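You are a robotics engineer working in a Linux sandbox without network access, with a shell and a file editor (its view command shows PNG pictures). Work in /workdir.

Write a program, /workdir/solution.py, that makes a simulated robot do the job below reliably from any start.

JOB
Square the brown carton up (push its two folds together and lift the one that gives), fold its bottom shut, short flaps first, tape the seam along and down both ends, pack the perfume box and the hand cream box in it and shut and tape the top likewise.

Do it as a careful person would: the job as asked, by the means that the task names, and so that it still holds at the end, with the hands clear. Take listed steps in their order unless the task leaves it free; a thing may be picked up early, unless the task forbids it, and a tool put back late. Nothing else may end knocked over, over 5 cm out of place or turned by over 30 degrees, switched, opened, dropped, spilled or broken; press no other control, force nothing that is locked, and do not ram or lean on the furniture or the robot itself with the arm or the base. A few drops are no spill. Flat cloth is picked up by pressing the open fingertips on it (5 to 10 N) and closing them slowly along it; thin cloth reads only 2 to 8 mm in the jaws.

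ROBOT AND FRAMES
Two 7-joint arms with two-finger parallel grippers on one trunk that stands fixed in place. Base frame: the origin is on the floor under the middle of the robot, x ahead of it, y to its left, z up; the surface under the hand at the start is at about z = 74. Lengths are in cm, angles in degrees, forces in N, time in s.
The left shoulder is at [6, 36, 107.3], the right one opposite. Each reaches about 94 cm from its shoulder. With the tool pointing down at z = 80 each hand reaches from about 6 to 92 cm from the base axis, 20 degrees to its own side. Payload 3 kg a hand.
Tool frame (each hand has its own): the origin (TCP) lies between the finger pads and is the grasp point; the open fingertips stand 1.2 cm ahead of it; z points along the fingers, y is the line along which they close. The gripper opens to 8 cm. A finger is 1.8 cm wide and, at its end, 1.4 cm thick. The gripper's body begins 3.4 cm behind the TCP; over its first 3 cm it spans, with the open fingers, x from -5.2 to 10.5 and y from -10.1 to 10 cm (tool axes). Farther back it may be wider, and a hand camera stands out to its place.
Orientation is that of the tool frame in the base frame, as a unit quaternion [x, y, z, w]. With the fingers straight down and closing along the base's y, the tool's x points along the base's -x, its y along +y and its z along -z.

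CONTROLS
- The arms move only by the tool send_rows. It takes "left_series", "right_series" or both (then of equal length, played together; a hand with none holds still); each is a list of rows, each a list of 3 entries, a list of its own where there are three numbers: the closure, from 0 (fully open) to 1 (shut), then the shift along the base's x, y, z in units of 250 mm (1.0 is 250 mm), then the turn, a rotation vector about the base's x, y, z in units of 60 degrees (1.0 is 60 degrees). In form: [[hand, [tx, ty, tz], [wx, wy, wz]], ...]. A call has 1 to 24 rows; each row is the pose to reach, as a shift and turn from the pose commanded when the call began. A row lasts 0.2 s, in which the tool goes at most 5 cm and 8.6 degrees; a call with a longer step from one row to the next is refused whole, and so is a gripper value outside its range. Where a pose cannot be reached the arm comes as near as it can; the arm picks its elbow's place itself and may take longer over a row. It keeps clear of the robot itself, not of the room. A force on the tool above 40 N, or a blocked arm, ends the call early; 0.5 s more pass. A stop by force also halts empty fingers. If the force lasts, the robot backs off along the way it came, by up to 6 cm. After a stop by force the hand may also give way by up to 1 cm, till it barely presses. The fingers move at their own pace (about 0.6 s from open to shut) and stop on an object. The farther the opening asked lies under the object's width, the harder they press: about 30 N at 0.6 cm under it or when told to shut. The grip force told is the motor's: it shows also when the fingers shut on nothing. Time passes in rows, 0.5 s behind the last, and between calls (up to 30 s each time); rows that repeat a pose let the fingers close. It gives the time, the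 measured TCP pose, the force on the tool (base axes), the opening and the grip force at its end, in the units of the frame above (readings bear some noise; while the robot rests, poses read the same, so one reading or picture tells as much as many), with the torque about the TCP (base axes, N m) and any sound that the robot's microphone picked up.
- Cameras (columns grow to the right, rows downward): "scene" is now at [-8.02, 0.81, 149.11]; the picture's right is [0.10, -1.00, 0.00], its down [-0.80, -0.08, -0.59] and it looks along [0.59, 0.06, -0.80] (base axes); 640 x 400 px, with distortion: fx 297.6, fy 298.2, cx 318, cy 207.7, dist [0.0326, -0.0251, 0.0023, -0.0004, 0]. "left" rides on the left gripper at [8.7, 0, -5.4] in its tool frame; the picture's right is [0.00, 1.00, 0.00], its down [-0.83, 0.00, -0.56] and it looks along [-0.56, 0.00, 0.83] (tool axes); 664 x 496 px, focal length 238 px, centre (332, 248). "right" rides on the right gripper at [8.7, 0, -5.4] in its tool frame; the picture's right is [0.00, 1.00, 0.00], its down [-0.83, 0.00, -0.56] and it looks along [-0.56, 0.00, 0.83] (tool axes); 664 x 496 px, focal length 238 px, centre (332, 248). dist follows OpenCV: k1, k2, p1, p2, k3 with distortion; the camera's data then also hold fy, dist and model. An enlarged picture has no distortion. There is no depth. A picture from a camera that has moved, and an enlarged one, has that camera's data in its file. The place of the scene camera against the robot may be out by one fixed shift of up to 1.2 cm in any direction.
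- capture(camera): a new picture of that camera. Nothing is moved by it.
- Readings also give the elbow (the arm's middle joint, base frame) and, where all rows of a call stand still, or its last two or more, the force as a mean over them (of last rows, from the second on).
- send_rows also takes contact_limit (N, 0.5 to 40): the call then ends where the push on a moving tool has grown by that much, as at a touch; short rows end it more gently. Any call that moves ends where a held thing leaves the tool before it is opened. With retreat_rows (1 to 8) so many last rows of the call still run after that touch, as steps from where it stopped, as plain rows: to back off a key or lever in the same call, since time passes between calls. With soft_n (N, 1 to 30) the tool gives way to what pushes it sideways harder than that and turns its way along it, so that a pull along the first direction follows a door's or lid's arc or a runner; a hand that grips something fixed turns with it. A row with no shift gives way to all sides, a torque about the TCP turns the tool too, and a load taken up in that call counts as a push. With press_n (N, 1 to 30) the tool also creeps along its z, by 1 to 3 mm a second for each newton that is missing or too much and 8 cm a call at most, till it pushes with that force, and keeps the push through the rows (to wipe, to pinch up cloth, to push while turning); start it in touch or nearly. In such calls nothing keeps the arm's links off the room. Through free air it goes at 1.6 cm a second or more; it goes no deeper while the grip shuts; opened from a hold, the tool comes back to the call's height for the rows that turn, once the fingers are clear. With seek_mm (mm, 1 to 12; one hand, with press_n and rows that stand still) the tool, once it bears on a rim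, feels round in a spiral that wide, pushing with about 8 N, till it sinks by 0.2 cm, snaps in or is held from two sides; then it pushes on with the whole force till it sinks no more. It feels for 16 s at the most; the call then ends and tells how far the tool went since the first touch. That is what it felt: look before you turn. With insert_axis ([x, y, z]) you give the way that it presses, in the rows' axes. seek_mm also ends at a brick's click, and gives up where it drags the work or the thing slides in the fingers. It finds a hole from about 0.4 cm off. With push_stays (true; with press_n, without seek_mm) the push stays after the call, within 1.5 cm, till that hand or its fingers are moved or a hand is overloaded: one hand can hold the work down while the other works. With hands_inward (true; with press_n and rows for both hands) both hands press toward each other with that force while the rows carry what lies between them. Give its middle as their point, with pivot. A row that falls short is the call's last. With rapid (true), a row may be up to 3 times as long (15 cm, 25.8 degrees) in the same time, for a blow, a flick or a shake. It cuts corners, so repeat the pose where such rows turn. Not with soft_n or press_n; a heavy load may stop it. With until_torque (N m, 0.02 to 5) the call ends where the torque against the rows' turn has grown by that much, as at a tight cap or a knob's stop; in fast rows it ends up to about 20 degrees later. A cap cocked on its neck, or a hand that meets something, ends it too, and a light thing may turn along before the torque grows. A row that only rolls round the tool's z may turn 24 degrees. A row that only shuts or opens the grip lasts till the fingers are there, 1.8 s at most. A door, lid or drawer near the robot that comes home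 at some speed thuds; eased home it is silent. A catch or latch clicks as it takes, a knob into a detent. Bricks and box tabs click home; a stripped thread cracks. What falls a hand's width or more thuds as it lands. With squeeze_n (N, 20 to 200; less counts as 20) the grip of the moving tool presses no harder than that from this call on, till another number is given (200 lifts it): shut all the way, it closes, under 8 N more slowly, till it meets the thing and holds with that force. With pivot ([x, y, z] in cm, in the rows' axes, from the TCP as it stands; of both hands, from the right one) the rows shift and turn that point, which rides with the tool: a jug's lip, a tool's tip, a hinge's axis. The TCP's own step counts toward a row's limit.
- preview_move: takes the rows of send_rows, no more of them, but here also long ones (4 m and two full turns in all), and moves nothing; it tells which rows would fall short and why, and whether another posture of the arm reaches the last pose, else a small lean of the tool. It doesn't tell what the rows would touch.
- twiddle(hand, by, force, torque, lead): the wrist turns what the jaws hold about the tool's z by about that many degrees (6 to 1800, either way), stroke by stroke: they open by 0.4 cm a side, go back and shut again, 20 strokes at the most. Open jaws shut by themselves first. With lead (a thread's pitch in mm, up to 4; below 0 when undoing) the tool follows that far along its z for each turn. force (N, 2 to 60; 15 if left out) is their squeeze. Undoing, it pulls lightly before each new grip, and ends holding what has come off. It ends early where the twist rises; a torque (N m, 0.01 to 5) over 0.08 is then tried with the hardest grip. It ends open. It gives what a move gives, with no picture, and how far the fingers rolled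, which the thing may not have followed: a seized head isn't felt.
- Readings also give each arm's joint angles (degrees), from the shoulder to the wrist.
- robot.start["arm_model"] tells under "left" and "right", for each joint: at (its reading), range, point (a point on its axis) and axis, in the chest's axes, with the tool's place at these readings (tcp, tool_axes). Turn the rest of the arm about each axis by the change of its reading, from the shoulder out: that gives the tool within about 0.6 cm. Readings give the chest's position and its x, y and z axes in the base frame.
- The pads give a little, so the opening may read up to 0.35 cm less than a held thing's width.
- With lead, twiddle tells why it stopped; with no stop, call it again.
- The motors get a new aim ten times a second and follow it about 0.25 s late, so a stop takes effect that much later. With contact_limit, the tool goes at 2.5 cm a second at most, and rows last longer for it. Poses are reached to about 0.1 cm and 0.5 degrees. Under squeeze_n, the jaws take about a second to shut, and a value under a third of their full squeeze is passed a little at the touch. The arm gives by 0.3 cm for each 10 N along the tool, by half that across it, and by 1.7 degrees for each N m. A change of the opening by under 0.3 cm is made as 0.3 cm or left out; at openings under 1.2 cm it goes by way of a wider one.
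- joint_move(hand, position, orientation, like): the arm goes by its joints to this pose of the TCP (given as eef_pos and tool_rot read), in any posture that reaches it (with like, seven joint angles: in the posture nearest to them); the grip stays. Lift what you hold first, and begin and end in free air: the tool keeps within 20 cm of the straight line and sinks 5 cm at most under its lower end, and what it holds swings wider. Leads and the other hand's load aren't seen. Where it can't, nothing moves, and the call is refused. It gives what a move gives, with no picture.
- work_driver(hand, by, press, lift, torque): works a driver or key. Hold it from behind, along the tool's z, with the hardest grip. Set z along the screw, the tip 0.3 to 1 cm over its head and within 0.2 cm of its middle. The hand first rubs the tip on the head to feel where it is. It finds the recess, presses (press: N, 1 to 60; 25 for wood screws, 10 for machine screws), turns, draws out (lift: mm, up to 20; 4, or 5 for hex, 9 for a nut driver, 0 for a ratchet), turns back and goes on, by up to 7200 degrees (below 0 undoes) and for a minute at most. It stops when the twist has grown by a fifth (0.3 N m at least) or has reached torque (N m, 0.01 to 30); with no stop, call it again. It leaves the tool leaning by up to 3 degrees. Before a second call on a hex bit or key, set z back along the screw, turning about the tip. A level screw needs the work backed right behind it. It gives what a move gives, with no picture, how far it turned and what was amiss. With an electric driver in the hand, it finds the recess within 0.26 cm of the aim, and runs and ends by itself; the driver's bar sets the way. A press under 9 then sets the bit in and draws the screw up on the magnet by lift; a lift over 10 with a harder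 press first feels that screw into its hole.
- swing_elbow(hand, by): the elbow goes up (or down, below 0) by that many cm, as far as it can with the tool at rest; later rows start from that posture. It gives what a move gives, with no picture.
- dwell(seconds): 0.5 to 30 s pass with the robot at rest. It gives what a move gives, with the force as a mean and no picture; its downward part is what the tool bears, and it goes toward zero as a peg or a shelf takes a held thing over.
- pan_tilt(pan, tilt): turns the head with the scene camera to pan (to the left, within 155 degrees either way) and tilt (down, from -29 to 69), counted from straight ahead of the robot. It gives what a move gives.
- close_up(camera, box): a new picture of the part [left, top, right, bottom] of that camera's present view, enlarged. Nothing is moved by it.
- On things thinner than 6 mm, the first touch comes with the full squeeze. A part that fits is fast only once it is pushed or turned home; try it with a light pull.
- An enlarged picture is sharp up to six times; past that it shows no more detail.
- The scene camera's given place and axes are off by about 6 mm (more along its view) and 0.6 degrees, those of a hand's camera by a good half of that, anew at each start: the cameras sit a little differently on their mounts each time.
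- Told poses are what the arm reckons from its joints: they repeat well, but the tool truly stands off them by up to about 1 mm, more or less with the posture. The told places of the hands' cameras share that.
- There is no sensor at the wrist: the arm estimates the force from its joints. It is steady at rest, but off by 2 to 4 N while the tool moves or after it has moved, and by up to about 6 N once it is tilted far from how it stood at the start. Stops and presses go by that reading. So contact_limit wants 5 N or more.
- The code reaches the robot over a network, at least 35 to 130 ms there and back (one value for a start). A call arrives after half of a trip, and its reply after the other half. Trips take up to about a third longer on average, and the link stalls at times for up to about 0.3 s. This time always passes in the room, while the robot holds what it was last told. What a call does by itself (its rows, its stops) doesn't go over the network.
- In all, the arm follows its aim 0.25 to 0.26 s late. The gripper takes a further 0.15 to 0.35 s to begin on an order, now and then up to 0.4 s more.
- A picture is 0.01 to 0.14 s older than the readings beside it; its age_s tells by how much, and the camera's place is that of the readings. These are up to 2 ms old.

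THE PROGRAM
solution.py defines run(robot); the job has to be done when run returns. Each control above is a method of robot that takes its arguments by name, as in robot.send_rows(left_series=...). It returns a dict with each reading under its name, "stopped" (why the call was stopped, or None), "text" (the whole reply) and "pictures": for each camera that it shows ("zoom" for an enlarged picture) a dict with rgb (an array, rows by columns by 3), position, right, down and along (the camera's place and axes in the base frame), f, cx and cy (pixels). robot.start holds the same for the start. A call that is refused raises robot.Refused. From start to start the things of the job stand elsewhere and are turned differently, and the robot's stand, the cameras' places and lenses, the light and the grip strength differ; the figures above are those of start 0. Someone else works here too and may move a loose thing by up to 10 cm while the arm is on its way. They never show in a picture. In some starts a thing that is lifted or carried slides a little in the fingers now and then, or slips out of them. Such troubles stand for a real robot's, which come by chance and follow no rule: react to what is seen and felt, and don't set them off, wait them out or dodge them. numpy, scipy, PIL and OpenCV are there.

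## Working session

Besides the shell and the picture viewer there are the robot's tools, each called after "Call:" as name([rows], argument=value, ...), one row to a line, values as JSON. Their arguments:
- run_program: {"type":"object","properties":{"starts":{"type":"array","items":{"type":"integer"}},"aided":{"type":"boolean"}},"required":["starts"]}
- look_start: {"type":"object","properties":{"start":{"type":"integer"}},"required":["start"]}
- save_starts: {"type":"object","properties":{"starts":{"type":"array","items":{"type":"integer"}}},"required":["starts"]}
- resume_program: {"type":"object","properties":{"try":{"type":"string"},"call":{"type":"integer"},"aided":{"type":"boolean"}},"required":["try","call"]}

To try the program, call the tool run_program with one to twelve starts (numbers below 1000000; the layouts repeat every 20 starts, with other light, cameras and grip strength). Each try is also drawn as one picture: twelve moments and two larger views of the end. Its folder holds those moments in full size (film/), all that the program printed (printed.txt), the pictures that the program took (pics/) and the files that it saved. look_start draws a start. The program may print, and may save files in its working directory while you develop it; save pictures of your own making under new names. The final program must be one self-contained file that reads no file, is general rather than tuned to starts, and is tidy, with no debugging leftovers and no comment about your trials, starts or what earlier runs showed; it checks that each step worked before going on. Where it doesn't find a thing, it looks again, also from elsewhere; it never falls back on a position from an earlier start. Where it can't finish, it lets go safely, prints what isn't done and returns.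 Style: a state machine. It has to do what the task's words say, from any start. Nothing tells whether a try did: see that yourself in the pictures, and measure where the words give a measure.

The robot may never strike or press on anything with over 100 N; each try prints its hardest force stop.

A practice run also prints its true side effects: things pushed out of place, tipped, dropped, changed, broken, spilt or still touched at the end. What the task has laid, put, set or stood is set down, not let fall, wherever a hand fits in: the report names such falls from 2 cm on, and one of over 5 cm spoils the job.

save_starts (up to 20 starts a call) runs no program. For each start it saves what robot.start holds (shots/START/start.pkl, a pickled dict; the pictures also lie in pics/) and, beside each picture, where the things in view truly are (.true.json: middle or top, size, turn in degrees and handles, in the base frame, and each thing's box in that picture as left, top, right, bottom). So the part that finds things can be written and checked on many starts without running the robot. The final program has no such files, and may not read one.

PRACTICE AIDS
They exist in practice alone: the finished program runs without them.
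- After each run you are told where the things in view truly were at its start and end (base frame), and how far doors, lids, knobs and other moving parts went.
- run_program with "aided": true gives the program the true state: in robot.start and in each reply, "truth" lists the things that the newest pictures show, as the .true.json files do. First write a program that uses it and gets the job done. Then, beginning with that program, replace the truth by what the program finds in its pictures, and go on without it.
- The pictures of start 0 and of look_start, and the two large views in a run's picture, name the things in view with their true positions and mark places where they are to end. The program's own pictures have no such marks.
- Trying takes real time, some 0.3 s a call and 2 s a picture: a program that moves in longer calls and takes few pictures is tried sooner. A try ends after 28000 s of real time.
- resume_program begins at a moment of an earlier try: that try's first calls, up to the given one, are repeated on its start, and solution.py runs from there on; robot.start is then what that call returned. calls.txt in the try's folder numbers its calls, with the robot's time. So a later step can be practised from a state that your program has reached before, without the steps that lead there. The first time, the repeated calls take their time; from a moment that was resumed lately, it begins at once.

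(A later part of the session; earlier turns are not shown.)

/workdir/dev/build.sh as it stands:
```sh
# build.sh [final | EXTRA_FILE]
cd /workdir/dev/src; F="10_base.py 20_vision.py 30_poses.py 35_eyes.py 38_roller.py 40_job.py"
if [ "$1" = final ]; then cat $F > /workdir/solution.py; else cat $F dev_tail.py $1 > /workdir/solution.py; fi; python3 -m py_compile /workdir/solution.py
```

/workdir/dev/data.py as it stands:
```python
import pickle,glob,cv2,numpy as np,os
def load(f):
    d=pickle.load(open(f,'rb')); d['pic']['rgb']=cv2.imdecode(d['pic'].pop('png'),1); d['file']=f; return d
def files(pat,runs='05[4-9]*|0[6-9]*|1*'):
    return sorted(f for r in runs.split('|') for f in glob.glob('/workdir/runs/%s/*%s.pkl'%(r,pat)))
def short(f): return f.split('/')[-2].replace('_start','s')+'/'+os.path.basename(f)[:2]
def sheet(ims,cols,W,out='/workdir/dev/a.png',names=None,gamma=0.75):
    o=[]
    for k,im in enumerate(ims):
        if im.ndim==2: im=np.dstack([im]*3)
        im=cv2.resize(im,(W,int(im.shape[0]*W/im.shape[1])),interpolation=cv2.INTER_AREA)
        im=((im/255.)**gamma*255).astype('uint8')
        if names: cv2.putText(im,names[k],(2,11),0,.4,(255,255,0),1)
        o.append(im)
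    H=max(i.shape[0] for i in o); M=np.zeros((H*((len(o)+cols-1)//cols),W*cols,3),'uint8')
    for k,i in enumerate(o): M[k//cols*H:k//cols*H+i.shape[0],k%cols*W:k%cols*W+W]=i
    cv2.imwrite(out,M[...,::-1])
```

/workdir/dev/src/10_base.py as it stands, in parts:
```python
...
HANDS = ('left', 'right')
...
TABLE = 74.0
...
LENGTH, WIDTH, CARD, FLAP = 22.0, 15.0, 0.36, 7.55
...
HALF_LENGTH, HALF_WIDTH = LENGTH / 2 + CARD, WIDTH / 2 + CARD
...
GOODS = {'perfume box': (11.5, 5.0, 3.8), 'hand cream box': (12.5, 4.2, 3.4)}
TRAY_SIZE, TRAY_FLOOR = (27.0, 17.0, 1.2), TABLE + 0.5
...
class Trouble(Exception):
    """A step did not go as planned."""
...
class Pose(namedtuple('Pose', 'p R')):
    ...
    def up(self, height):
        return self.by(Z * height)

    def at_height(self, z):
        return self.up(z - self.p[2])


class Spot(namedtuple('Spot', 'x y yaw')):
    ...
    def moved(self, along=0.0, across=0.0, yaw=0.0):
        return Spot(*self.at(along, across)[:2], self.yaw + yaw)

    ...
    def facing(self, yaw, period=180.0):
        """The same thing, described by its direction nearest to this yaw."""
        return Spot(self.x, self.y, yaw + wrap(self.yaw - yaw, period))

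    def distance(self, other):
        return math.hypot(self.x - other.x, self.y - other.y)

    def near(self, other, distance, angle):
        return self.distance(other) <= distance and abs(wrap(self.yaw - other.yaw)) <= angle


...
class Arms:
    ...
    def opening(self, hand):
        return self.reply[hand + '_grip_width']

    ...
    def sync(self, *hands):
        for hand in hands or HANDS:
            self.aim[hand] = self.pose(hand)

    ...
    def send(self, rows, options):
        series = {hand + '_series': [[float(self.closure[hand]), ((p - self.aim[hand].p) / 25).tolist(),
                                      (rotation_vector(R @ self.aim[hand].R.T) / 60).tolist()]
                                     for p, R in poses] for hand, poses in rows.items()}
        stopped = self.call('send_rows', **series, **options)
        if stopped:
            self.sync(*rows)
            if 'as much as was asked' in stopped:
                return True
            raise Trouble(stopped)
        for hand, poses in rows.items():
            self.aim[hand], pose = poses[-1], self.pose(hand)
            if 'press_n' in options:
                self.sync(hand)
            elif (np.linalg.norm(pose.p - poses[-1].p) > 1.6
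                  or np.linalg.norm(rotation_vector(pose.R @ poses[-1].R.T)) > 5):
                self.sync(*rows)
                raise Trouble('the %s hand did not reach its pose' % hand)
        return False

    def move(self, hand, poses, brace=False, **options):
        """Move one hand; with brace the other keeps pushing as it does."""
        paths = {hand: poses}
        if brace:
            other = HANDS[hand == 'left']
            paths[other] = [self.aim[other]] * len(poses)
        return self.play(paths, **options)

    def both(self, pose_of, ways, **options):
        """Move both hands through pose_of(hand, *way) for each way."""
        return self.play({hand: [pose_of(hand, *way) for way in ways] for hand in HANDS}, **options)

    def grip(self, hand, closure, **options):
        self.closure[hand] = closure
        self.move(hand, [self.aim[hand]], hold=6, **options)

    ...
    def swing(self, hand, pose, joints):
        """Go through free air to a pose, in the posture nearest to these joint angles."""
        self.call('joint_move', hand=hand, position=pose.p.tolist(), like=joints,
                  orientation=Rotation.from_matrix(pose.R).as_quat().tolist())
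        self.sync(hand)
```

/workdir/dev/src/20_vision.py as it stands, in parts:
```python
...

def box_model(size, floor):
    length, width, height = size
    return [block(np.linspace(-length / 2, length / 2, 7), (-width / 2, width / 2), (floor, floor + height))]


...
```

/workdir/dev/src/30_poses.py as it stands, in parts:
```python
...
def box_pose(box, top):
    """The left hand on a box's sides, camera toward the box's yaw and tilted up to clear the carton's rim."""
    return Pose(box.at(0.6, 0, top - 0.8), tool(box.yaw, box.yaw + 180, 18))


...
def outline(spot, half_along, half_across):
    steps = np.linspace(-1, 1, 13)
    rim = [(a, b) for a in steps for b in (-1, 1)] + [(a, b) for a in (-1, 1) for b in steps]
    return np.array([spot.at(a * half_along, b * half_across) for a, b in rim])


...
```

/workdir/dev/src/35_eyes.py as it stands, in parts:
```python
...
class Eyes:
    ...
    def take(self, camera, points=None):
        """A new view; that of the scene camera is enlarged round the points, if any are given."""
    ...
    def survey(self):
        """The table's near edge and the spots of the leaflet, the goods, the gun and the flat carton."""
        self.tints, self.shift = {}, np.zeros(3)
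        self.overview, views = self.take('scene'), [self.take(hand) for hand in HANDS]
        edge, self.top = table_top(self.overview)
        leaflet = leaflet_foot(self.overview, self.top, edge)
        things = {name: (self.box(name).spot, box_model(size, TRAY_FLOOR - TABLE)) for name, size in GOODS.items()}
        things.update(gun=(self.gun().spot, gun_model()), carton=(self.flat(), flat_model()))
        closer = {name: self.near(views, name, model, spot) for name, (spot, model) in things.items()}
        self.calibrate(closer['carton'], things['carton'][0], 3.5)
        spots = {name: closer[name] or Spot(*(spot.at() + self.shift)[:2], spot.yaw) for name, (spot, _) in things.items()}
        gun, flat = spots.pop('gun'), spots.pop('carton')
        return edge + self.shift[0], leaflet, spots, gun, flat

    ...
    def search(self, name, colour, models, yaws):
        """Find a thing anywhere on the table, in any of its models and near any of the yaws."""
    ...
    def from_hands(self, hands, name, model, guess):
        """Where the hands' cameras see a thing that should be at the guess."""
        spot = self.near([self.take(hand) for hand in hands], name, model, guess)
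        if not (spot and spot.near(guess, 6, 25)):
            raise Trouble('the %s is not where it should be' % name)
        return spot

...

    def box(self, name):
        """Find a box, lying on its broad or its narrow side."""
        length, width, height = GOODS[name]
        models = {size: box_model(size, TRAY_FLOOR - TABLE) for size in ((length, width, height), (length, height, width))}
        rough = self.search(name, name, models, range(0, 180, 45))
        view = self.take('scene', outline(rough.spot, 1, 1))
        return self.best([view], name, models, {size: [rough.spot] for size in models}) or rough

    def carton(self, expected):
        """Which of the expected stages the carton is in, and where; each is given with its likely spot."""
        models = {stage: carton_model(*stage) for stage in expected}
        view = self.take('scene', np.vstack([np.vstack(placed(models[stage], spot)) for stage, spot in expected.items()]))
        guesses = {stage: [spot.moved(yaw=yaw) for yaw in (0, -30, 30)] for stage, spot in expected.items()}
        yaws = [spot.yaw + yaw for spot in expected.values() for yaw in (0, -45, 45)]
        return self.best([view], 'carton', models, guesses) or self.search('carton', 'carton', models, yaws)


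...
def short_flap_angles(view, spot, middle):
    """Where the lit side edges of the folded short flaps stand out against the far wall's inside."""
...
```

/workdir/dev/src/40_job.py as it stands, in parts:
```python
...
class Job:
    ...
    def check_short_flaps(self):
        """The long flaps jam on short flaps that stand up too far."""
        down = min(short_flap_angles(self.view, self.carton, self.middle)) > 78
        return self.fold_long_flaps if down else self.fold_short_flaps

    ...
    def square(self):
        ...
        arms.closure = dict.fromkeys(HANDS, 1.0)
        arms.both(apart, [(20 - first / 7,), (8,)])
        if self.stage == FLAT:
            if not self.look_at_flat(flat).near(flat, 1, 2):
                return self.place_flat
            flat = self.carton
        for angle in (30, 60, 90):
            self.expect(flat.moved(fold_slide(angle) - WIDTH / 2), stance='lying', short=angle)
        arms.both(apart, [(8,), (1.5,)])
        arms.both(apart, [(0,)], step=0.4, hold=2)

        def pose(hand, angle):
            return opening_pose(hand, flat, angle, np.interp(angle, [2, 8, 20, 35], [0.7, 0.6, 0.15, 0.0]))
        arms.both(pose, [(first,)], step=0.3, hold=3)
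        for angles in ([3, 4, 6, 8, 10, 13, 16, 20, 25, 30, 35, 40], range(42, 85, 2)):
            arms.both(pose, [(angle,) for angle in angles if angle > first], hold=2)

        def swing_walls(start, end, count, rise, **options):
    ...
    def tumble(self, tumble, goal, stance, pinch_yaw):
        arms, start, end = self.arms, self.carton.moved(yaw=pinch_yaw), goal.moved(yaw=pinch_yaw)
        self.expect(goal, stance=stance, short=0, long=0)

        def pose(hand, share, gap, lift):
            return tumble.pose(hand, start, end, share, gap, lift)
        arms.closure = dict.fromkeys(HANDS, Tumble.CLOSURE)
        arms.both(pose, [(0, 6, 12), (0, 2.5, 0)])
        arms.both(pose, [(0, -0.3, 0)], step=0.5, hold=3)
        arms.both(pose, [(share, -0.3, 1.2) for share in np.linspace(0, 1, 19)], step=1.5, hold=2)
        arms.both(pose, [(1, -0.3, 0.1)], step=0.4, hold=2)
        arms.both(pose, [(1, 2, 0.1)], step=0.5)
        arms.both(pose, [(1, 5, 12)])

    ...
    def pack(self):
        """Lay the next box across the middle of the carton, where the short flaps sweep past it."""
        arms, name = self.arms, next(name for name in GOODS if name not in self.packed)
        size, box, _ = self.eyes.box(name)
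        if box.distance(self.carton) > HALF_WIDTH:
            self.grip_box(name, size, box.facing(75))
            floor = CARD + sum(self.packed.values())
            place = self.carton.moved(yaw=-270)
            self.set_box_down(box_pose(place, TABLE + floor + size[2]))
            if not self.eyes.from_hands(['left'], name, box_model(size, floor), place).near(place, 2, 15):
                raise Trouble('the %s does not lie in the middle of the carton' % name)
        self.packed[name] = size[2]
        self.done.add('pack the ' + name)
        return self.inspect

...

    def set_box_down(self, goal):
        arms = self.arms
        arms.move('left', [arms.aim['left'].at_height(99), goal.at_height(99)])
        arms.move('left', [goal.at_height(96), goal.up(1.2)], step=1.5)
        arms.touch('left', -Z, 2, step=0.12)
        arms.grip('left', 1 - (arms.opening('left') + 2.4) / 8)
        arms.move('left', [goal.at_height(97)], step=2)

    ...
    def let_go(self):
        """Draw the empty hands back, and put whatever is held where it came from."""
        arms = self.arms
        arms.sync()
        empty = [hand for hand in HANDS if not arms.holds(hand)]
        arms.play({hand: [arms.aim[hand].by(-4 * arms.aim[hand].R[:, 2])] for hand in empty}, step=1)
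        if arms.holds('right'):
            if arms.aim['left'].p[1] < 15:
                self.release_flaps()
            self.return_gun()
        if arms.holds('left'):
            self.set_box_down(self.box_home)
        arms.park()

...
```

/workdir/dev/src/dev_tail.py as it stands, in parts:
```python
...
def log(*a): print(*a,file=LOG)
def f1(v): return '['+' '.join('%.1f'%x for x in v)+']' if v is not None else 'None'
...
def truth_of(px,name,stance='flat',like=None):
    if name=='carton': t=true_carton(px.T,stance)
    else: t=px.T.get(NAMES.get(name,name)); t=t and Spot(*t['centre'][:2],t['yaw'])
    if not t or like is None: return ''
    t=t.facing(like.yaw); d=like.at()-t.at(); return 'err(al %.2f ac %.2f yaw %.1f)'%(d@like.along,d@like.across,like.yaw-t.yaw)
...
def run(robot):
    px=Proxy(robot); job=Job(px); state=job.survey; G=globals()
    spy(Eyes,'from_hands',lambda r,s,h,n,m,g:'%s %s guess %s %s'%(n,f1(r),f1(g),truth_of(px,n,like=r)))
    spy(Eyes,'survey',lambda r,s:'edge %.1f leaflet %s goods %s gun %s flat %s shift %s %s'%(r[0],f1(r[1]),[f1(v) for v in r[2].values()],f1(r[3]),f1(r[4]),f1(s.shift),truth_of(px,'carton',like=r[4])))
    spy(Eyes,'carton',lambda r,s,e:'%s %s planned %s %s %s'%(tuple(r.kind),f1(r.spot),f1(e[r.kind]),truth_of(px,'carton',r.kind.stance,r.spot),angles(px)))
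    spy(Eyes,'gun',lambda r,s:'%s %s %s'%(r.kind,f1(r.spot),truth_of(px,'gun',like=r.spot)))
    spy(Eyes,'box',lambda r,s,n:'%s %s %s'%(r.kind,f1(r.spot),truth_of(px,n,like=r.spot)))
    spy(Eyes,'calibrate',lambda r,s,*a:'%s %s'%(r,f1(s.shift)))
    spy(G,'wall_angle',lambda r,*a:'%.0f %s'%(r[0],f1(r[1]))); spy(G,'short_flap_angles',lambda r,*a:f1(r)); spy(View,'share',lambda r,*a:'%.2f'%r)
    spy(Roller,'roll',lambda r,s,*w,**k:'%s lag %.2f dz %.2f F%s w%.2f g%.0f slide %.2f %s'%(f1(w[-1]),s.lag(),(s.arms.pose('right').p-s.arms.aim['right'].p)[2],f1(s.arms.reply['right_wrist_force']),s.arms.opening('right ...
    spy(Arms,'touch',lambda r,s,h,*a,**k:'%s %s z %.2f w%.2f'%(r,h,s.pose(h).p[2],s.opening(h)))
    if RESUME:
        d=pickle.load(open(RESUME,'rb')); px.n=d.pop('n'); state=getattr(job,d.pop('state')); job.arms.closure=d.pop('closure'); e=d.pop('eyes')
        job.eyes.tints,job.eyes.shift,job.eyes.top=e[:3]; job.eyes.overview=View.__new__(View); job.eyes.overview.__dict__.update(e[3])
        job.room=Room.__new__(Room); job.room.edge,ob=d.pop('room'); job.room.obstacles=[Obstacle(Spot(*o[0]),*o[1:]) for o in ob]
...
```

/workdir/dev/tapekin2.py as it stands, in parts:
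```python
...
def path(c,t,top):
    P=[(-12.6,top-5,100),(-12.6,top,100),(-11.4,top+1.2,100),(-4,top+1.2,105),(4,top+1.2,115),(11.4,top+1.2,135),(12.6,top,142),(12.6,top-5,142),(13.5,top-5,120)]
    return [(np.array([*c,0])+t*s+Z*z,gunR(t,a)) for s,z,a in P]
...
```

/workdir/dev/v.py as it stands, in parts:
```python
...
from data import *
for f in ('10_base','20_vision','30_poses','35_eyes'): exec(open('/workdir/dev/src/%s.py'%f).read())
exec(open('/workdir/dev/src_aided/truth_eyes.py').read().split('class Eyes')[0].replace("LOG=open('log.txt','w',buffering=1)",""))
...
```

```bash
cd /workdir; cat > dev/ed.py <<'E'
B,V,P,E,R,J,T=['/workdir/dev/src/%s.py'%n for n in ('10_base','20_vision','30_poses','35_eyes','38_roller','40_job','dev_tail')]
def sub(f,a,b,n=1):
    s=open(f).read(); assert a in s,(f,a); open(f,'w').write(s.replace(a,b,n))
def between(f,a,b,new):
    s=open(f).read(); i=s.index(a); j=s.index(b,i); open(f,'w').write(s[:i]+new+s[j:])
E
python3 - <<'E'
exec(open('/workdir/dev/ed.py').read())
sub(B,"""        if stopped:
            self.sync(*rows)
""","""        for hand in set(HANDS) - set(rows):
            self.sync(hand)
        if stopped:
            self.sync(*rows)
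""")
sub(J,"        arms.both(apart, [(8,), (1.5,)])\n","        arms.sync()\n        arms.both(apart, [(8,), (1.5,)])\n")
sub(J,"        arms.both(pose, [(0, -0.3, 0)], step=0.5, hold=3)\n","        arms.sync()\n        arms.both(pose, [(0, -0.3, 0)], step=0.5, hold=3)\n")
sub(J,"        arms.move('left', [goal.at_height(96), goal.up(1.2)], step=1.5)\n","        arms.sync()\n        arms.move('left', [goal.at_height(96), goal.up(1.2)], step=1.5)\n")
E
echo "STOP=True" > /tmp/stop.py; bash dev/build.sh /tmp/stop.py; cat > dev/lg.sh <<'E'
#!/bin/bash
# lg.sh RUN START [grep -E pattern] ; default: everything but roller lines
f=/workdir/runs/$1_start$2/log.txt
if [ -n "$3" ]; then grep -E "$3" $f | cut -c1-${4:-220}; else grep -v "^    roll" $f | cut -c1-220; fi
E
```

```text
(no output)
```

Call:
run_program(starts=[6,1], aided=true)

```text
start 6: the program ran to its end; ended at 213 s after 91 calls; force stops 0; side effects: none; picture: runs/064_start6/film.png
truly, at the start (base frame, cm): brown carton middle [46.7, -8.9, 74.2], turned -107.0 degrees; perfume box middle [54.6, 26.5, 76.4], turned 114.0 degrees; brown carton inside top [42.6, -7.6, 81.8], turned -107.0 degrees; hand cream box middle [43.8, 21.3, 76.2], turned 119.0 degrees; brown carton back top flap middle [50.5, -25.7, 75.1], turned to 0.0 degrees (shut 90.0, open 0.0); brown carton back wall middle [42.3, -23.2, 75.1], turned to 178.0 degrees (shut 90.0, open 0.0); brown carton front top flap middle [54.9, -11.4, 74.2], turned to 0.0 degrees (shut 90.0, open 0.0); brown carton left top flap middle [55.6, -7.9, 74.8], turned to 0.0 degrees (shut 90.0, open 0.0); wooden tray middle [49.2, 23.9, 74.6], turned -154.0 degrees; brown carton left wall middle [47.7, -5.5, 74.8], turned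 to 2.0 degrees (shut 90.0, open 0.0); brown carton back bottom flap middle [34.0, -20.6, 75.1], turned to 0.0 degrees (shut 90.0, open 0.0); brown carton front bottom flap middle [38.4, -6.3, 74.2], turned to 0.0 degrees (shut 90.0, open 0.0); brown carton left bottom flap middle [39.8, -3.1, 74.8], turned to 0.0 degrees (shut 90.0, open 0.0); red tape gun middle [50.8, -50.8, 76.9], turned -3.0 degrees; carton leaflet middle [90.5, -25.0, 87.3], turned -84.0 degrees
truly, at the end (base frame, cm): brown carton middle [46.0, -9.7, 86.4], turned -114.0 degrees; perfume box middle [54.6, 26.5, 76.4], turned 114.0 degrees; brown carton inside top [53.0, -12.9, 90.6], turned -114.0 degrees; hand cream box middle [43.8, 21.3, 76.2], turned 119.0 degrees; brown carton right wall middle [48.4, -23.1, 86.4], turned to 89.5 degrees (shut 90.0, open 0.0); brown carton right bottom flap middle [50.0, -19.7, 90.4], turned to 95.9 degrees (shut 90.0, open 0.0); red tape gun middle [50.8, -50.8, 76.9], turned -3.0 degrees; brown carton back bottom flap middle [60.0, -16.2, 95.0], turned to 0.0 degrees (shut 90.0, open 0.0); wooden tray middle [49.2, 23.9, 74.6], turned -154.0 degrees; brown carton front bottom flap middle [46.0, -9.7, 95.0], turned to 0.0 degrees (shut 90.0, open 0.0); brown carton right top flap middle [48.4, -23.1, 78.2], turned to 0.0 degrees (shut 90.0, open 0.0); brown carton left bottom flap middle [56.1, -6.2, 90.3], turned to 97.3 degrees (shut 90.0, open 0.0); brown carton left wall middle [57.6, -2.7, 86.4], turned to 89.5 degrees (shut 90.0, open 0.0); brown carton back wall middle [60.0, -16.2, 86.4], turned to 90.5 degrees (shut 90.0, open 0.0)
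truly, parts that move: brown carton back top flap turns from 90 (shut) to 0 (open) degrees: 0 at the start, 0 to 1 on the way, 0.9 at the end; brown carton back wall turns from 90 (shut) to 0 (open) degrees: 178 at the start, 45 to 178 on the way, 90.5 at the end; brown carton front top flap turns from 90 (shut) to 0 (open) degrees: 0 at the start, 0 to 0.7 on the way, 0.6 at the end; brown carton left top flap turns from 90 (shut) to 0 (open) degrees: 0 at the start, 0 to 0 on the way, 0 at the end; brown carton left wall turns from 90 (shut) to 0 (open) degrees: 2 at the start, 2 to 135 on the way, 89.5 at the end; brown carton back bottom flap turns from 90 (shut) to 0 (open) degrees: 0 at the start, 0 to 0 on the way, 0 at the end; brown carton front bottom flap turns from 90 (shut) to 0 (open) degrees: 0 at the start, 0 to 0 on the way, 0 at the end; brown carton left bottom flap turns from 90 (shut) to 0 (open) degrees: 0 at the start, 0 to 159.7 on the way, 97.3 at the end
solution.py:874: RuntimeWarning: Mean of empty slice
  return np.nanmean(view.sample(view.light, edge - 0.5 * spot.across) - view.sample(view.light, edge + 0.5 * Z))
solution.py:876: RuntimeWarning: Mean of empty slice.
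  found.append(angles[contrasts > 0.8 * contrasts.max()].mean())
  ret = ret.dtype.type(ret / rcount)
Not done: shut its bottom, tape its bottom, pack the perfume box, pack the hand cream box, shut its top, tape its top

start 1: the program ran to its end; ended at 218 s after 91 calls; force stops 0; side effects: none; picture: runs/064_start1/film.png
truly, at the start (base frame, cm): brown carton middle [70.1, -10.1, 74.2], turned -70.0 degrees; perfume box middle [77.6, 17.5, 76.4], turned 36.0 degrees; brown carton inside top [66.1, -11.5, 81.8], turned -70.0 degrees; hand cream box middle [70.1, 26.9, 76.2], turned 41.0 degrees; brown carton back bottom flap middle [67.0, -27.1, 75.1], turned to 0.0 degrees (shut 90.0, open 0.0); brown carton back wall middle [75.1, -24.2, 75.1], turned to 178.0 degrees (shut 90.0, open 0.0); brown carton front bottom flap middle [62.0, -13.0, 74.2], turned to 0.0 degrees (shut 90.0, open 0.0); brown carton left bottom flap middle [61.1, -9.6, 74.8], turned to 0.0 degrees (shut 90.0, open 0.0); brown carton left wall middle [68.9, -6.8, 74.8], turned to 2.0 degrees (shut 90.0, open 0.0); wooden tray middle [73.9, 22.2, 74.6], turned 129.0 degrees; red tape gun middle [72.1, -49.7, 76.9], turned -13.0 degrees; brown carton back top flap middle [83.2, -21.3, 75.1], turned to 0.0 degrees (shut 90.0, open 0.0); brown carton front top flap middle [78.2, -7.2, 74.2], turned to 0.0 degrees (shut 90.0, open 0.0); brown carton left top flap middle [76.7, -4.0, 74.8], turned to 0.0 degrees (shut 90.0, open 0.0)
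truly, at the end (base frame, cm): brown carton middle [52.2, -13.0, 86.4], turned -103.0 degrees; perfume box middle [77.6, 17.5, 76.4], turned 36.0 degrees; brown carton inside top [59.7, -14.6, 90.6], turned -103.0 degrees; hand cream box middle [70.1, 26.9, 76.2], turned 41.0 degrees; brown carton right wall middle [57.2, -25.6, 86.4], turned to 89.3 degrees (shut 90.0, open 0.0); brown carton right bottom flap middle [58.1, -21.9, 90.4], turned to 96.5 degrees (shut 90.0, open 0.0); brown carton front bottom flap middle [52.2, -13.0, 95.0], turned to 0.0 degrees (shut 90.0, open 0.0); brown carton right top flap middle [57.2, -25.6, 78.2], turned to -0.0 degrees (shut 90.0, open 0.0); brown carton back bottom flap middle [67.1, -16.5, 95.0], turned to 0.5 degrees (shut 90.0, open 0.0); brown carton left wall middle [62.1, -3.8, 86.4], turned to 89.3 degrees (shut 90.0, open 0.0); brown carton left bottom flap middle [61.2, -7.5, 90.3], turned to 97.8 degrees (shut 90.0, open 0.0); brown carton back wall middle [67.1, -16.5, 86.4], turned to 90.7 degrees (shut 90.0, open 0.0)
truly, parts that move: brown carton back bottom flap turns from 90 (shut) to 0 (open) degrees: 0 at the start, 0 to 0.6 on the way, 0.5 at the end; brown carton back wall turns from 90 (shut) to 0 (open) degrees: 178 at the start, 45 to 178 on the way, 90.7 at the end; brown carton front bottom flap turns from 90 (shut) to 0 (open) degrees: 0 at the start, 0 to 0 on the way, 0 at the end; brown carton left bottom flap turns from 90 (shut) to 0 (open) degrees: 0 at the start, 0 to 160.5 on the way, 97.8 at the end; brown carton left wall turns from 90 (shut) to 0 (open) degrees: 2 at the start, 2 to 135 on the way, 89.3 at the end; brown carton back top flap turns from 90 (shut) to 0 (open) degrees: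 0 at the start, 0 to 1 on the way, 0.9 at the end; brown carton front top flap turns from 90 (shut) to 0 (open) degrees: 0 at the start, 0 to 0.7 on the way, 0.7 at the end; brown carton left top flap turns from 90 (shut) to 0 (open) degrees: 0 at the start, 0 to 0 on the way, 0 at the end
solution.py:874: RuntimeWarning: Mean of empty slice
  return np.nanmean(view.sample(view.light, edge - 0.5 * spot.across) - view.sample(view.light, edge + 0.5 * Z))
solution.py:876: RuntimeWarning: Mean of empty slice.
  found.append(angles[contrasts > 0.8 * contrasts.max()].mean())
  ret = ret.dtype.type(ret / rcount)
Not done: shut its bottom, tape its bottom, pack the perfume box, pack the hand cream box, shut its top, tape its top
```

```bash
cd /workdir; bash dev/lg.sh 064 6 | head -34; bash dev/lg.sh 064 1 | head -24;  cat > /tmp/a.py <<'E'
exec(open('/workdir/dev/v.py').read())
fs=sorted(glob.glob('runs/064_start6/*.pkl')); print([os.path.basename(f) for f in fs])
fs=[f for f in fs if 'survey_left' in f or 'survey_right' in f or 'inspect' in f][:4]
sheet([load(f)['pic']['rgb'] for f in fs],4,400,names=[os.path.basename(f) for f in fs])
E
python3 /tmp/a.py
```

```text
STATE #0 t=0 survey elbows 0 0
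    box (11.5, 5.0, 3.8) [54.5 26.2 114.0] err(al -0.24 ac 0.26 yaw 0.0) (0.4s)
    box (12.5, 3.4, 4.2) [43.3 20.6 -60.8] err(al 0.36 ac -0.75 yaw 0.2) (0.4s)
    gun 1 [51.6 -51.8 -3.5] err(al 0.83 ac -0.95 yaw -0.5) (1.6s)
    calibrate True [-0.4 0.2 0.0] (0.0s)
    survey edge 29.1 leaflet [82.6 -26.8 6.8] goods ['[54.5 26.2 117.5]', '[43.4 21.0 -62.2]'] gun [51.3 -51.5 -3.2] flat [44.2 -16.6 253.5] shift [-0.4 0.2 0.0] err(al 0.58 ac -0.13 yaw 0.5) (3.4s)
STATE #13 t=4 place_flat elbows 35 -36
    from_hands carton [44.6 -15.8 254.0] guess [44.2 -16.6 253.5] err(al -0.25 ac 0.02 yaw 1.0) (0.2s)
    from_hands carton [54.1 -14.3 260.5] guess [54.0 -15.0 260.0] err(al -0.26 ac 0.05 yaw 1.5) (0.2s)
STATE #22 t=21 place_flat elbows 24 -34
STATE #22 t=21 square elbows 0 0
    from_hands carton [53.5 -14.6 259.0] guess [54.1 -14.3 260.5] err(al 0.09 ac -0.46 yaw 0.0) (0.2s)
STATE #37 t=73 inspect elbows 33 -37
    carton ('lying', 90, 0) [52.7 -19.4 261.0] planned [52.8 -18.0 259.0] err(al -0.32 ac -0.04 yaw 2.0) Kw=87 rw=93 (0.3s)
STATE #41 t=82 check_walls elbows 35 -39
    wall_angle 92 [52.6 -19.9 260.5] (0.3s)
STATE #41 t=82 stand_up elbows 0 0
    carton ('bottom up', 0, 0) [52.8 -13.4 246.0] planned [53.0 -13.0 245.0] err(al 0.44 ac -0.06 yaw 0.5) Kw=91 lw=89 rw=89 (0.3s)
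    calibrate True [-0.2 0.6 0.0] (0.0s)
STATE #51 t=106 fold_short_flaps elbows 35 -42
STATE #56 t=126 inspect elbows 30 -35
    carton ('bottom up', 92, 0) [53.0 -13.0 245.8] planned [53.0 -13.0 245.0] err(al 0.02 ac -0.05 yaw 0.9) Kw=90 lbf=93 lw=90 rbf=94 rw=90 (0.3s)
STATE #60 t=131 check_short_flaps elbows 35 -36
    short_flap_angles [nan nan] (0.0s)
STATE #60 t=131 fold_short_flaps elbows 0 0
STATE #65 t=152 inspect elbows 30 -36
    carton ('bottom up', 92, 0) [53.0 -12.9 245.8] planned [53.0 -13.0 245.0] err(al -0.06 ac -0.03 yaw 0.5) Kw=91 lbf=96 lw=89 rbf=96 rw=89 (0.2s)
STATE #69 t=157 check_short_flaps elbows 35 -36
    short_flap_angles [nan nan] (0.0s)
STATE #69 t=157 fold_short_flaps elbows 0 0
STATE #74 t=178 inspect elbows 30 -36
    carton ('bottom up', 92, 0) [53.0 -12.9 245.8] planned [53.0 -12.9 245.0] err(al 0.01 ac -0.05 yaw 0.4) Kw=91 lbf=97 lw=89 rbf=96 rw=89 (0.2s)
STATE #78 t=183 check_short_flaps elbows 35 -36
    short_flap_angles [nan nan] (0.0s)
STATE #0 t=0 survey elbows 0 0
    box (11.5, 5.0, 3.8) [78.7 18.5 216.5] err(al -1.47 ac -0.20 yaw 0.5) (0.4s)
    box (12.5, 4.2, 3.4) [71.0 28.1 41.2] err(al 1.52 ac 0.30 yaw 0.2) (0.3s)
    gun 1 [73.8 -49.7 -13.5]  (1.6s)
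    calibrate True [-0.6 -0.5 0.0] (0.0s)
    survey edge 48.4 leaflet [104.7 -17.2 8.5] goods ['[77.9 17.6 220.8]', '[70.6 27.4 43.0]'] gun [72.8 -50.1 -11.8] flat [73.1 -17.1 290.0] shift [-0.6 -0.5 0.0] err(al 0.13 ac 0.42 yaw 0.0) (3.3s)
STATE #13 t=6 place_flat elbows 35 -36
    from_hands carton [72.9 -16.9 290.0] guess [73.1 -17.1 290.0] err(al -0.11 ac 0.31 yaw 0.0) (0.2s)
    from_hands carton [59.6 -14.8 274.0] guess [59.4 -15.0 270.0] err(al -0.08 ac -0.06 yaw 1.0) (0.2s)
STATE #22 t=24 place_flat elbows 26 -33
STATE #22 t=24 square elbows 0 0
    from_hands carton [59.3 -14.9 273.0] guess [59.6 -14.8 274.0] err(al -0.03 ac -0.38 yaw 0.0) (0.2s)
STATE #37 t=73 inspect elbows 33 -32
    carton ('lying', 90, 0) [59.9 -20.1 272.5] planned [59.5 -18.4 273.0] err(al -0.26 ac 0.38 yaw -0.5) Kw=87 rw=93 (0.3s)
STATE #41 t=81 check_walls elbows 35 -38
    wall_angle 94 [60.0 -20.6 273.0] (0.2s)
STATE #41 t=81 stand_up elbows 0 0
    carton ('bottom up', 0, 0) [59.7 -15.2 257.8] planned [59.4 -15.0 257.0] err(al 0.15 ac 0.17 yaw 0.5) Kw=90 lw=90 rw=90 (0.2s)
    calibrate True [-0.9 -0.3 0.0] (0.0s)
STATE #51 t=106 fold_short_flaps elbows 35 -44
STATE #56 t=127 inspect elbows 30 -36
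    carton ('bottom up', 92, 0) [59.5 -14.8 257.3] planned [59.4 -15.0 257.0] err(al -0.16 ac -0.14 yaw 0.2) Kw=90 lbf=92 lw=90 rbf=95 rw=90 (0.3s)
STATE #60 t=133 check_short_flaps elbows 35 -36
    short_flap_angles [nan nan] (0.0s)
['004_survey_zoom.pkl', '005_survey_left.pkl', '006_survey_right.pkl', '007_survey_zoom.pkl', '008_survey_zoom.pkl', '009_survey_zoom.pkl', '010_survey_zoom.pkl', '011_survey_zoom.pkl', '012_survey_zoom.pkl', '013_survey_zoom.pkl', '015_place_flat_left.pkl', '016_place_flat_right.pkl', '021_place_flat_left.pkl', '022_place_flat_right.pkl', '025_square_left.pkl', '026_square_right.pkl', '041_inspect_zoom.pkl', '051_stand_up_zoom.pkl', '060_inspect_zoom.pkl', '069_inspect_zoom.pkl', '078_inspect_zoom.pkl', '087_inspect_zoom.pkl']
```

View /workdir/dev/a.png

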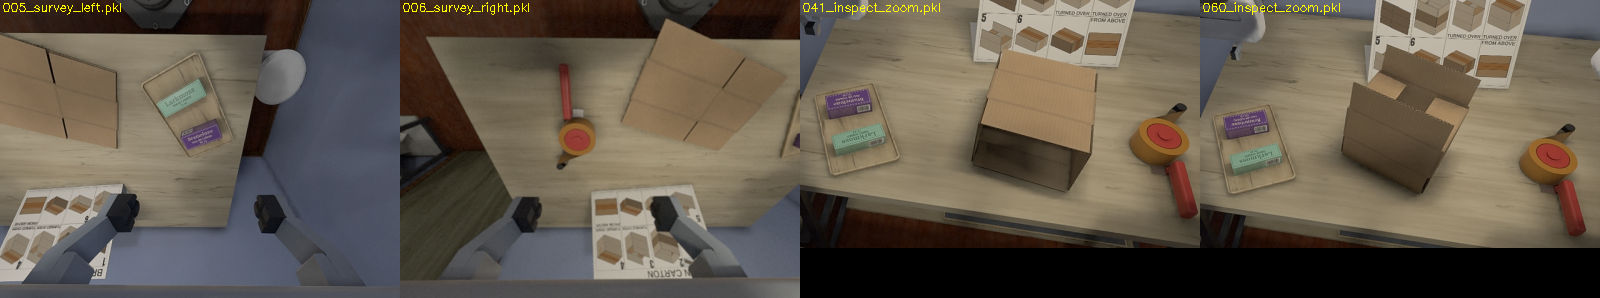

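```bash
cd /workdir; python3 - <<'E'
exec(open('/workdir/dev/ed.py').read())
sub(J,"short_flap_angles(self.view, self.carton, self.middle)","short_flap_angles(self.view, self.carton, self.middle - TABLE)")
between(E,"    def box(self, name):","    def carton(self",'''    def box(self, name):
        rough = self.search(name, name, {0: box_model(name)}, range(0, 180, 45)).spot
        return self.near([self.take('scene', outline(rough, 1, 1))], name, box_model(name), rough) or rough

''')
sub(E,"{name: (self.box(name).spot, box_model(size, TRAY_FLOOR - TABLE)) for name, size in GOODS.items()}","{name: (self.box(name), box_model(name)) for name in GOODS}")
sub(V,"""def box_model(size, floor):
    length, width, height = size
""","""def box_model(name, floor=TRAY_FLOOR - TABLE):
    length, width, height = GOODS[name]
""")
between(J,"        size, box, _ = self.eyes.box(name)","    def set_box_down",'''        box, height = self.eyes.box(name), GOODS[name][2]
        if box.distance(self.carton) > HALF_WIDTH:
            floor, place = CARD + sum(self.packed.values()), self.carton.moved(yaw=-270)
            goal = box_pose(place, TABLE + floor + height)
            height = self.grip_box(name, box.facing(75))
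            self.set_box_down(goal)
            if not self.eyes.from_hands(['left'], name, box_model(name, floor), place).near(place, 2, 15):
                raise Trouble('the %s does not lie in the middle of the carton' % name)
        self.packed[name] = height
        self.done.add('pack the ' + name)
        return self.inspect

    def grip_box(self, name, box):
        """Lift a box off its support; the opening tells on which side it lies, and so its height."""
        arms, (_, width, height) = self.arms, GOODS[name]
        top, opened = TRAY_FLOOR + height, 1 - (width + 2.4) / 8
        arms.swing('left', box_pose(box, top).at_height(101), [8.0, 12.0, 8.0, 115.0, -5.0, 55.0, box.yaw - 165])
        arms.closure['left'] = opened
        arms.move('left', [box_pose(box, top).up(9)])
        self.box_home = box_pose(self.eyes.from_hands(['left'], name, box_model(name), box), top)
        arms.move('left', [self.box_home.up(lift) for lift in (9, 3, 0)], hold=1)
        arms.grip('left', 1.0, squeeze_n=20)
        if not height - 0.5 < arms.opening('left') < width + 0.5:
            arms.grip('left', opened)
            raise Trouble('the fingers missed the ' + name)
        arms.move('left', [self.box_home.up(3)], step=1)
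        return height if arms.opening('left') > (width + height) / 2 - 0.15 else width

''')
sub(T,"'%s %s %s'%(r.kind,f1(r.spot),truth_of(px,n,like=r.spot))","'%s %s'%(f1(r),truth_of(px,n,like=r))")
E
bash dev/build.sh /tmp/stop.py
```

```text
(no output)
```

Call:
run_program(starts=[6,1], aided=true)

```text
start 6: the program ran to its end; ended at 171 s after 77 calls; force stops 0; side effects: none; picture: runs/065_start6/film.png
truly, at the start (base frame, cm): brown carton middle [46.7, -8.9, 74.2], turned -107.0 degrees; perfume box middle [54.6, 26.5, 76.4], turned 114.0 degrees; brown carton inside top [42.6, -7.6, 81.8], turned -107.0 degrees; hand cream box middle [43.8, 21.3, 76.2], turned 119.0 degrees; brown carton back top flap middle [50.5, -25.7, 75.1], turned to 0.0 degrees (shut 90.0, open 0.0); brown carton back wall middle [42.3, -23.2, 75.1], turned to 178.0 degrees (shut 90.0, open 0.0); brown carton front top flap middle [54.9, -11.4, 74.2], turned to 0.0 degrees (shut 90.0, open 0.0); brown carton left top flap middle [55.6, -7.9, 74.8], turned to 0.0 degrees (shut 90.0, open 0.0); wooden tray middle [49.2, 23.9, 74.6], turned -154.0 degrees; brown carton left wall middle [47.7, -5.5, 74.8], turned to 2.0 degrees (shut 90.0, open 0.0); brown carton back bottom flap middle [34.0, -20.6, 75.1], turned to 0.0 degrees (shut 90.0, open 0.0); brown carton front bottom flap middle [38.4, -6.3, 74.2], turned to 0.0 degrees (shut 90.0, open 0.0); brown carton left bottom flap middle [39.8, -3.1, 74.8], turned to 0.0 degrees (shut 90.0, open 0.0); red tape gun middle [50.8, -50.8, 76.9], turned -3.0 degrees; carton leaflet middle [90.5, -25.0, 87.3], turned -84.0 degrees
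truly, at the end (base frame, cm): brown carton middle [49.3, -6.4, 86.4], turned -155.0 degrees; perfume box middle [54.6, 26.5, 76.4], turned 114.0 degrees; hand cream box middle [43.8, 21.3, 76.2], turned 119.0 degrees; red tape gun middle [38.8, -45.0, 76.9], turned -43.0 degrees; brown carton back wall middle [56.4, -20.0, 86.4], turned to 87.8 degrees (shut 90.0, open 0.0); brown carton back bottom flap middle [55.1, -17.4, 93.7], turned to 50.3 degrees (shut 90.0, open 0.0); brown carton right wall middle [42.7, -18.0, 86.4], turned to 92.2 degrees (shut 90.0, open 0.0); wooden tray middle [49.2, 23.9, 74.6], turned -154.0 degrees; brown carton right bottom flap middle [46.1, -16.2, 90.5], turned to 94.2 degrees (shut 90.0, open 0.0); brown carton back top flap middle [56.4, -20.0, 77.8], turned to 0.8 degrees (shut 90.0, open 0.0); brown carton front bottom flap middle [50.5, -9.0, 93.7], turned to 50.1 degrees (shut 90.0, open 0.0); brown carton right top flap middle [42.7, -18.0, 78.2], turned to 0.0 degrees (shut 90.0, open 0.0); brown carton left bottom flap middle [59.6, -10.2, 90.6], turned to 92.8 degrees (shut 90.0, open 0.0)
truly, parts that move: brown carton back top flap turns from 90 (shut) to 0 (open) degrees: 0 at the start, 0 to 0.8 on the way, 0.8 at the end; brown carton back wall turns from 90 (shut) to 0 (open) degrees: 178 at the start, 45 to 178 on the way, 87.8 at the end; brown carton front top flap turns from 90 (shut) to 0 (open) degrees: 0 at the start, 0 to 0.8 on the way, 0.2 at the end; brown carton left top flap turns from 90 (shut) to 0 (open) degrees: 0 at the start, 0 to 0 on the way, -0 at the end; brown carton left wall turns from 90 (shut) to 0 (open) degrees: 2 at the start, 2 to 135 on the way, 92.2 at the end; brown carton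 back bottom flap turns from 90 (shut) to 0 (open) degrees: 0 at the start, 0 to 90.4 on the way, 50.3 at the end; brown carton front bottom flap turns from 90 (shut) to 0 (open) degrees: 0 at the start, 0 to 90.4 on the way, 50.1 at the end; brown carton left bottom flap turns from 90 (shut) to 0 (open) degrees: 0 at the start, 0 to 154.9 on the way, 92.8 at the end
take_gun: stopped in row 18 (right hand): the held thing left the tool; the commanded pose is now the measured one

start 1: the program ran to its end; ended at 611 s after 261 calls; force stops 0; side effects: none; picture: runs/065_start1/film.png
truly, at the start (base frame, cm): brown carton middle [70.1, -10.1, 74.2], turned -70.0 degrees; perfume box middle [77.6, 17.5, 76.4], turned 36.0 degrees; brown carton inside top [66.1, -11.5, 81.8], turned -70.0 degrees; hand cream box middle [70.1, 26.9, 76.2], turned 41.0 degrees; brown carton back bottom flap middle [67.0, -27.1, 75.1], turned to 0.0 degrees (shut 90.0, open 0.0); brown carton back wall middle [75.1, -24.2, 75.1], turned to 178.0 degrees (shut 90.0, open 0.0); brown carton front bottom flap middle [62.0, -13.0, 74.2], turned to 0.0 degrees (shut 90.0, open 0.0); brown carton left bottom flap middle [61.1, -9.6, 74.8], turned to 0.0 degrees (shut 90.0, open 0.0); brown carton left wall middle [68.9, -6.8, 74.8], turned to 2.0 degrees (shut 90.0, open 0.0); wooden tray middle [73.9, 22.2, 74.6], turned 129.0 degrees; red tape gun middle [72.1, -49.7, 76.9], turned -13.0 degrees; brown carton back top flap middle [83.2, -21.3, 75.1], turned to 0.0 degrees (shut 90.0, open 0.0); brown carton front top flap middle [78.2, -7.2, 74.2], turned to 0.0 degrees (shut 90.0, open 0.0); brown carton left top flap middle [76.7, -4.0, 74.8], turned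 to 0.0 degrees (shut 90.0, open 0.0)
truly, at the end (base frame, cm): brown carton middle [56.6, -8.1, 79.0], turned 19.0 degrees; perfume box middle [58.8, -15.1, 76.3], turned -71.0 degrees; hand cream box middle [58.8, -15.3, 79.9], turned -71.0 degrees; brown carton left top flap middle [52.0, -17.8, 83.2], turned to 93.1 degrees (shut 90.0, open 0.0); brown carton left wall middle [48.3, -19.0, 79.0], turned to 90.9 degrees (shut 90.0, open 0.0); brown carton back top flap middle [60.0, -19.1, 83.8], turned to 90.5 degrees (shut 90.0, open 0.0); brown carton back wall middle [61.2, -22.7, 79.0], turned to 89.1 degrees (shut 90.0, open 0.0); brown carton front top flap middle [57.8, -11.7, 83.8], turned to 90.4 degrees (shut 90.0, open 0.0)
truly, parts that move: brown carton back bottom flap turns from 90 (shut) to 0 (open) degrees: 0 at the start, 0 to 90.5 on the way, 90.1 at the end; brown carton back wall turns from 90 (shut) to 0 (open) degrees: 178 at the start, 45 to 178 on the way, 89.1 at the end; brown carton front bottom flap turns from 90 (shut) to 0 (open) degrees: 0 at the start, 0 to 90.5 on the way, 90.1 at the end; brown carton left bottom flap turns from 90 (shut) to 0 (open) degrees: 0 at the start, 0 to 156.6 on the way, 90.9 at the end; brown carton left wall turns from 90 (shut) to 0 (open) degrees: 2 at the start, 2 to 135 on the way, 90.9 at the end; brown carton back top flap turns from 90 (shut) to 0 (open) degrees: 0 at the start, -93.9 to 90.5 on the way, 90.5 at the end; brown carton front top flap turns from 90 (shut) to 0 (open) degrees: 0 at the start, -93.4 to 90.5 on the way, 90.4 at the end; brown carton left top flap turns from 90 (shut) to 0 (open) degrees: 0 at the start, 0 to 155.2 on the way, 93.1 at the end
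The carton is packed and taped.
```

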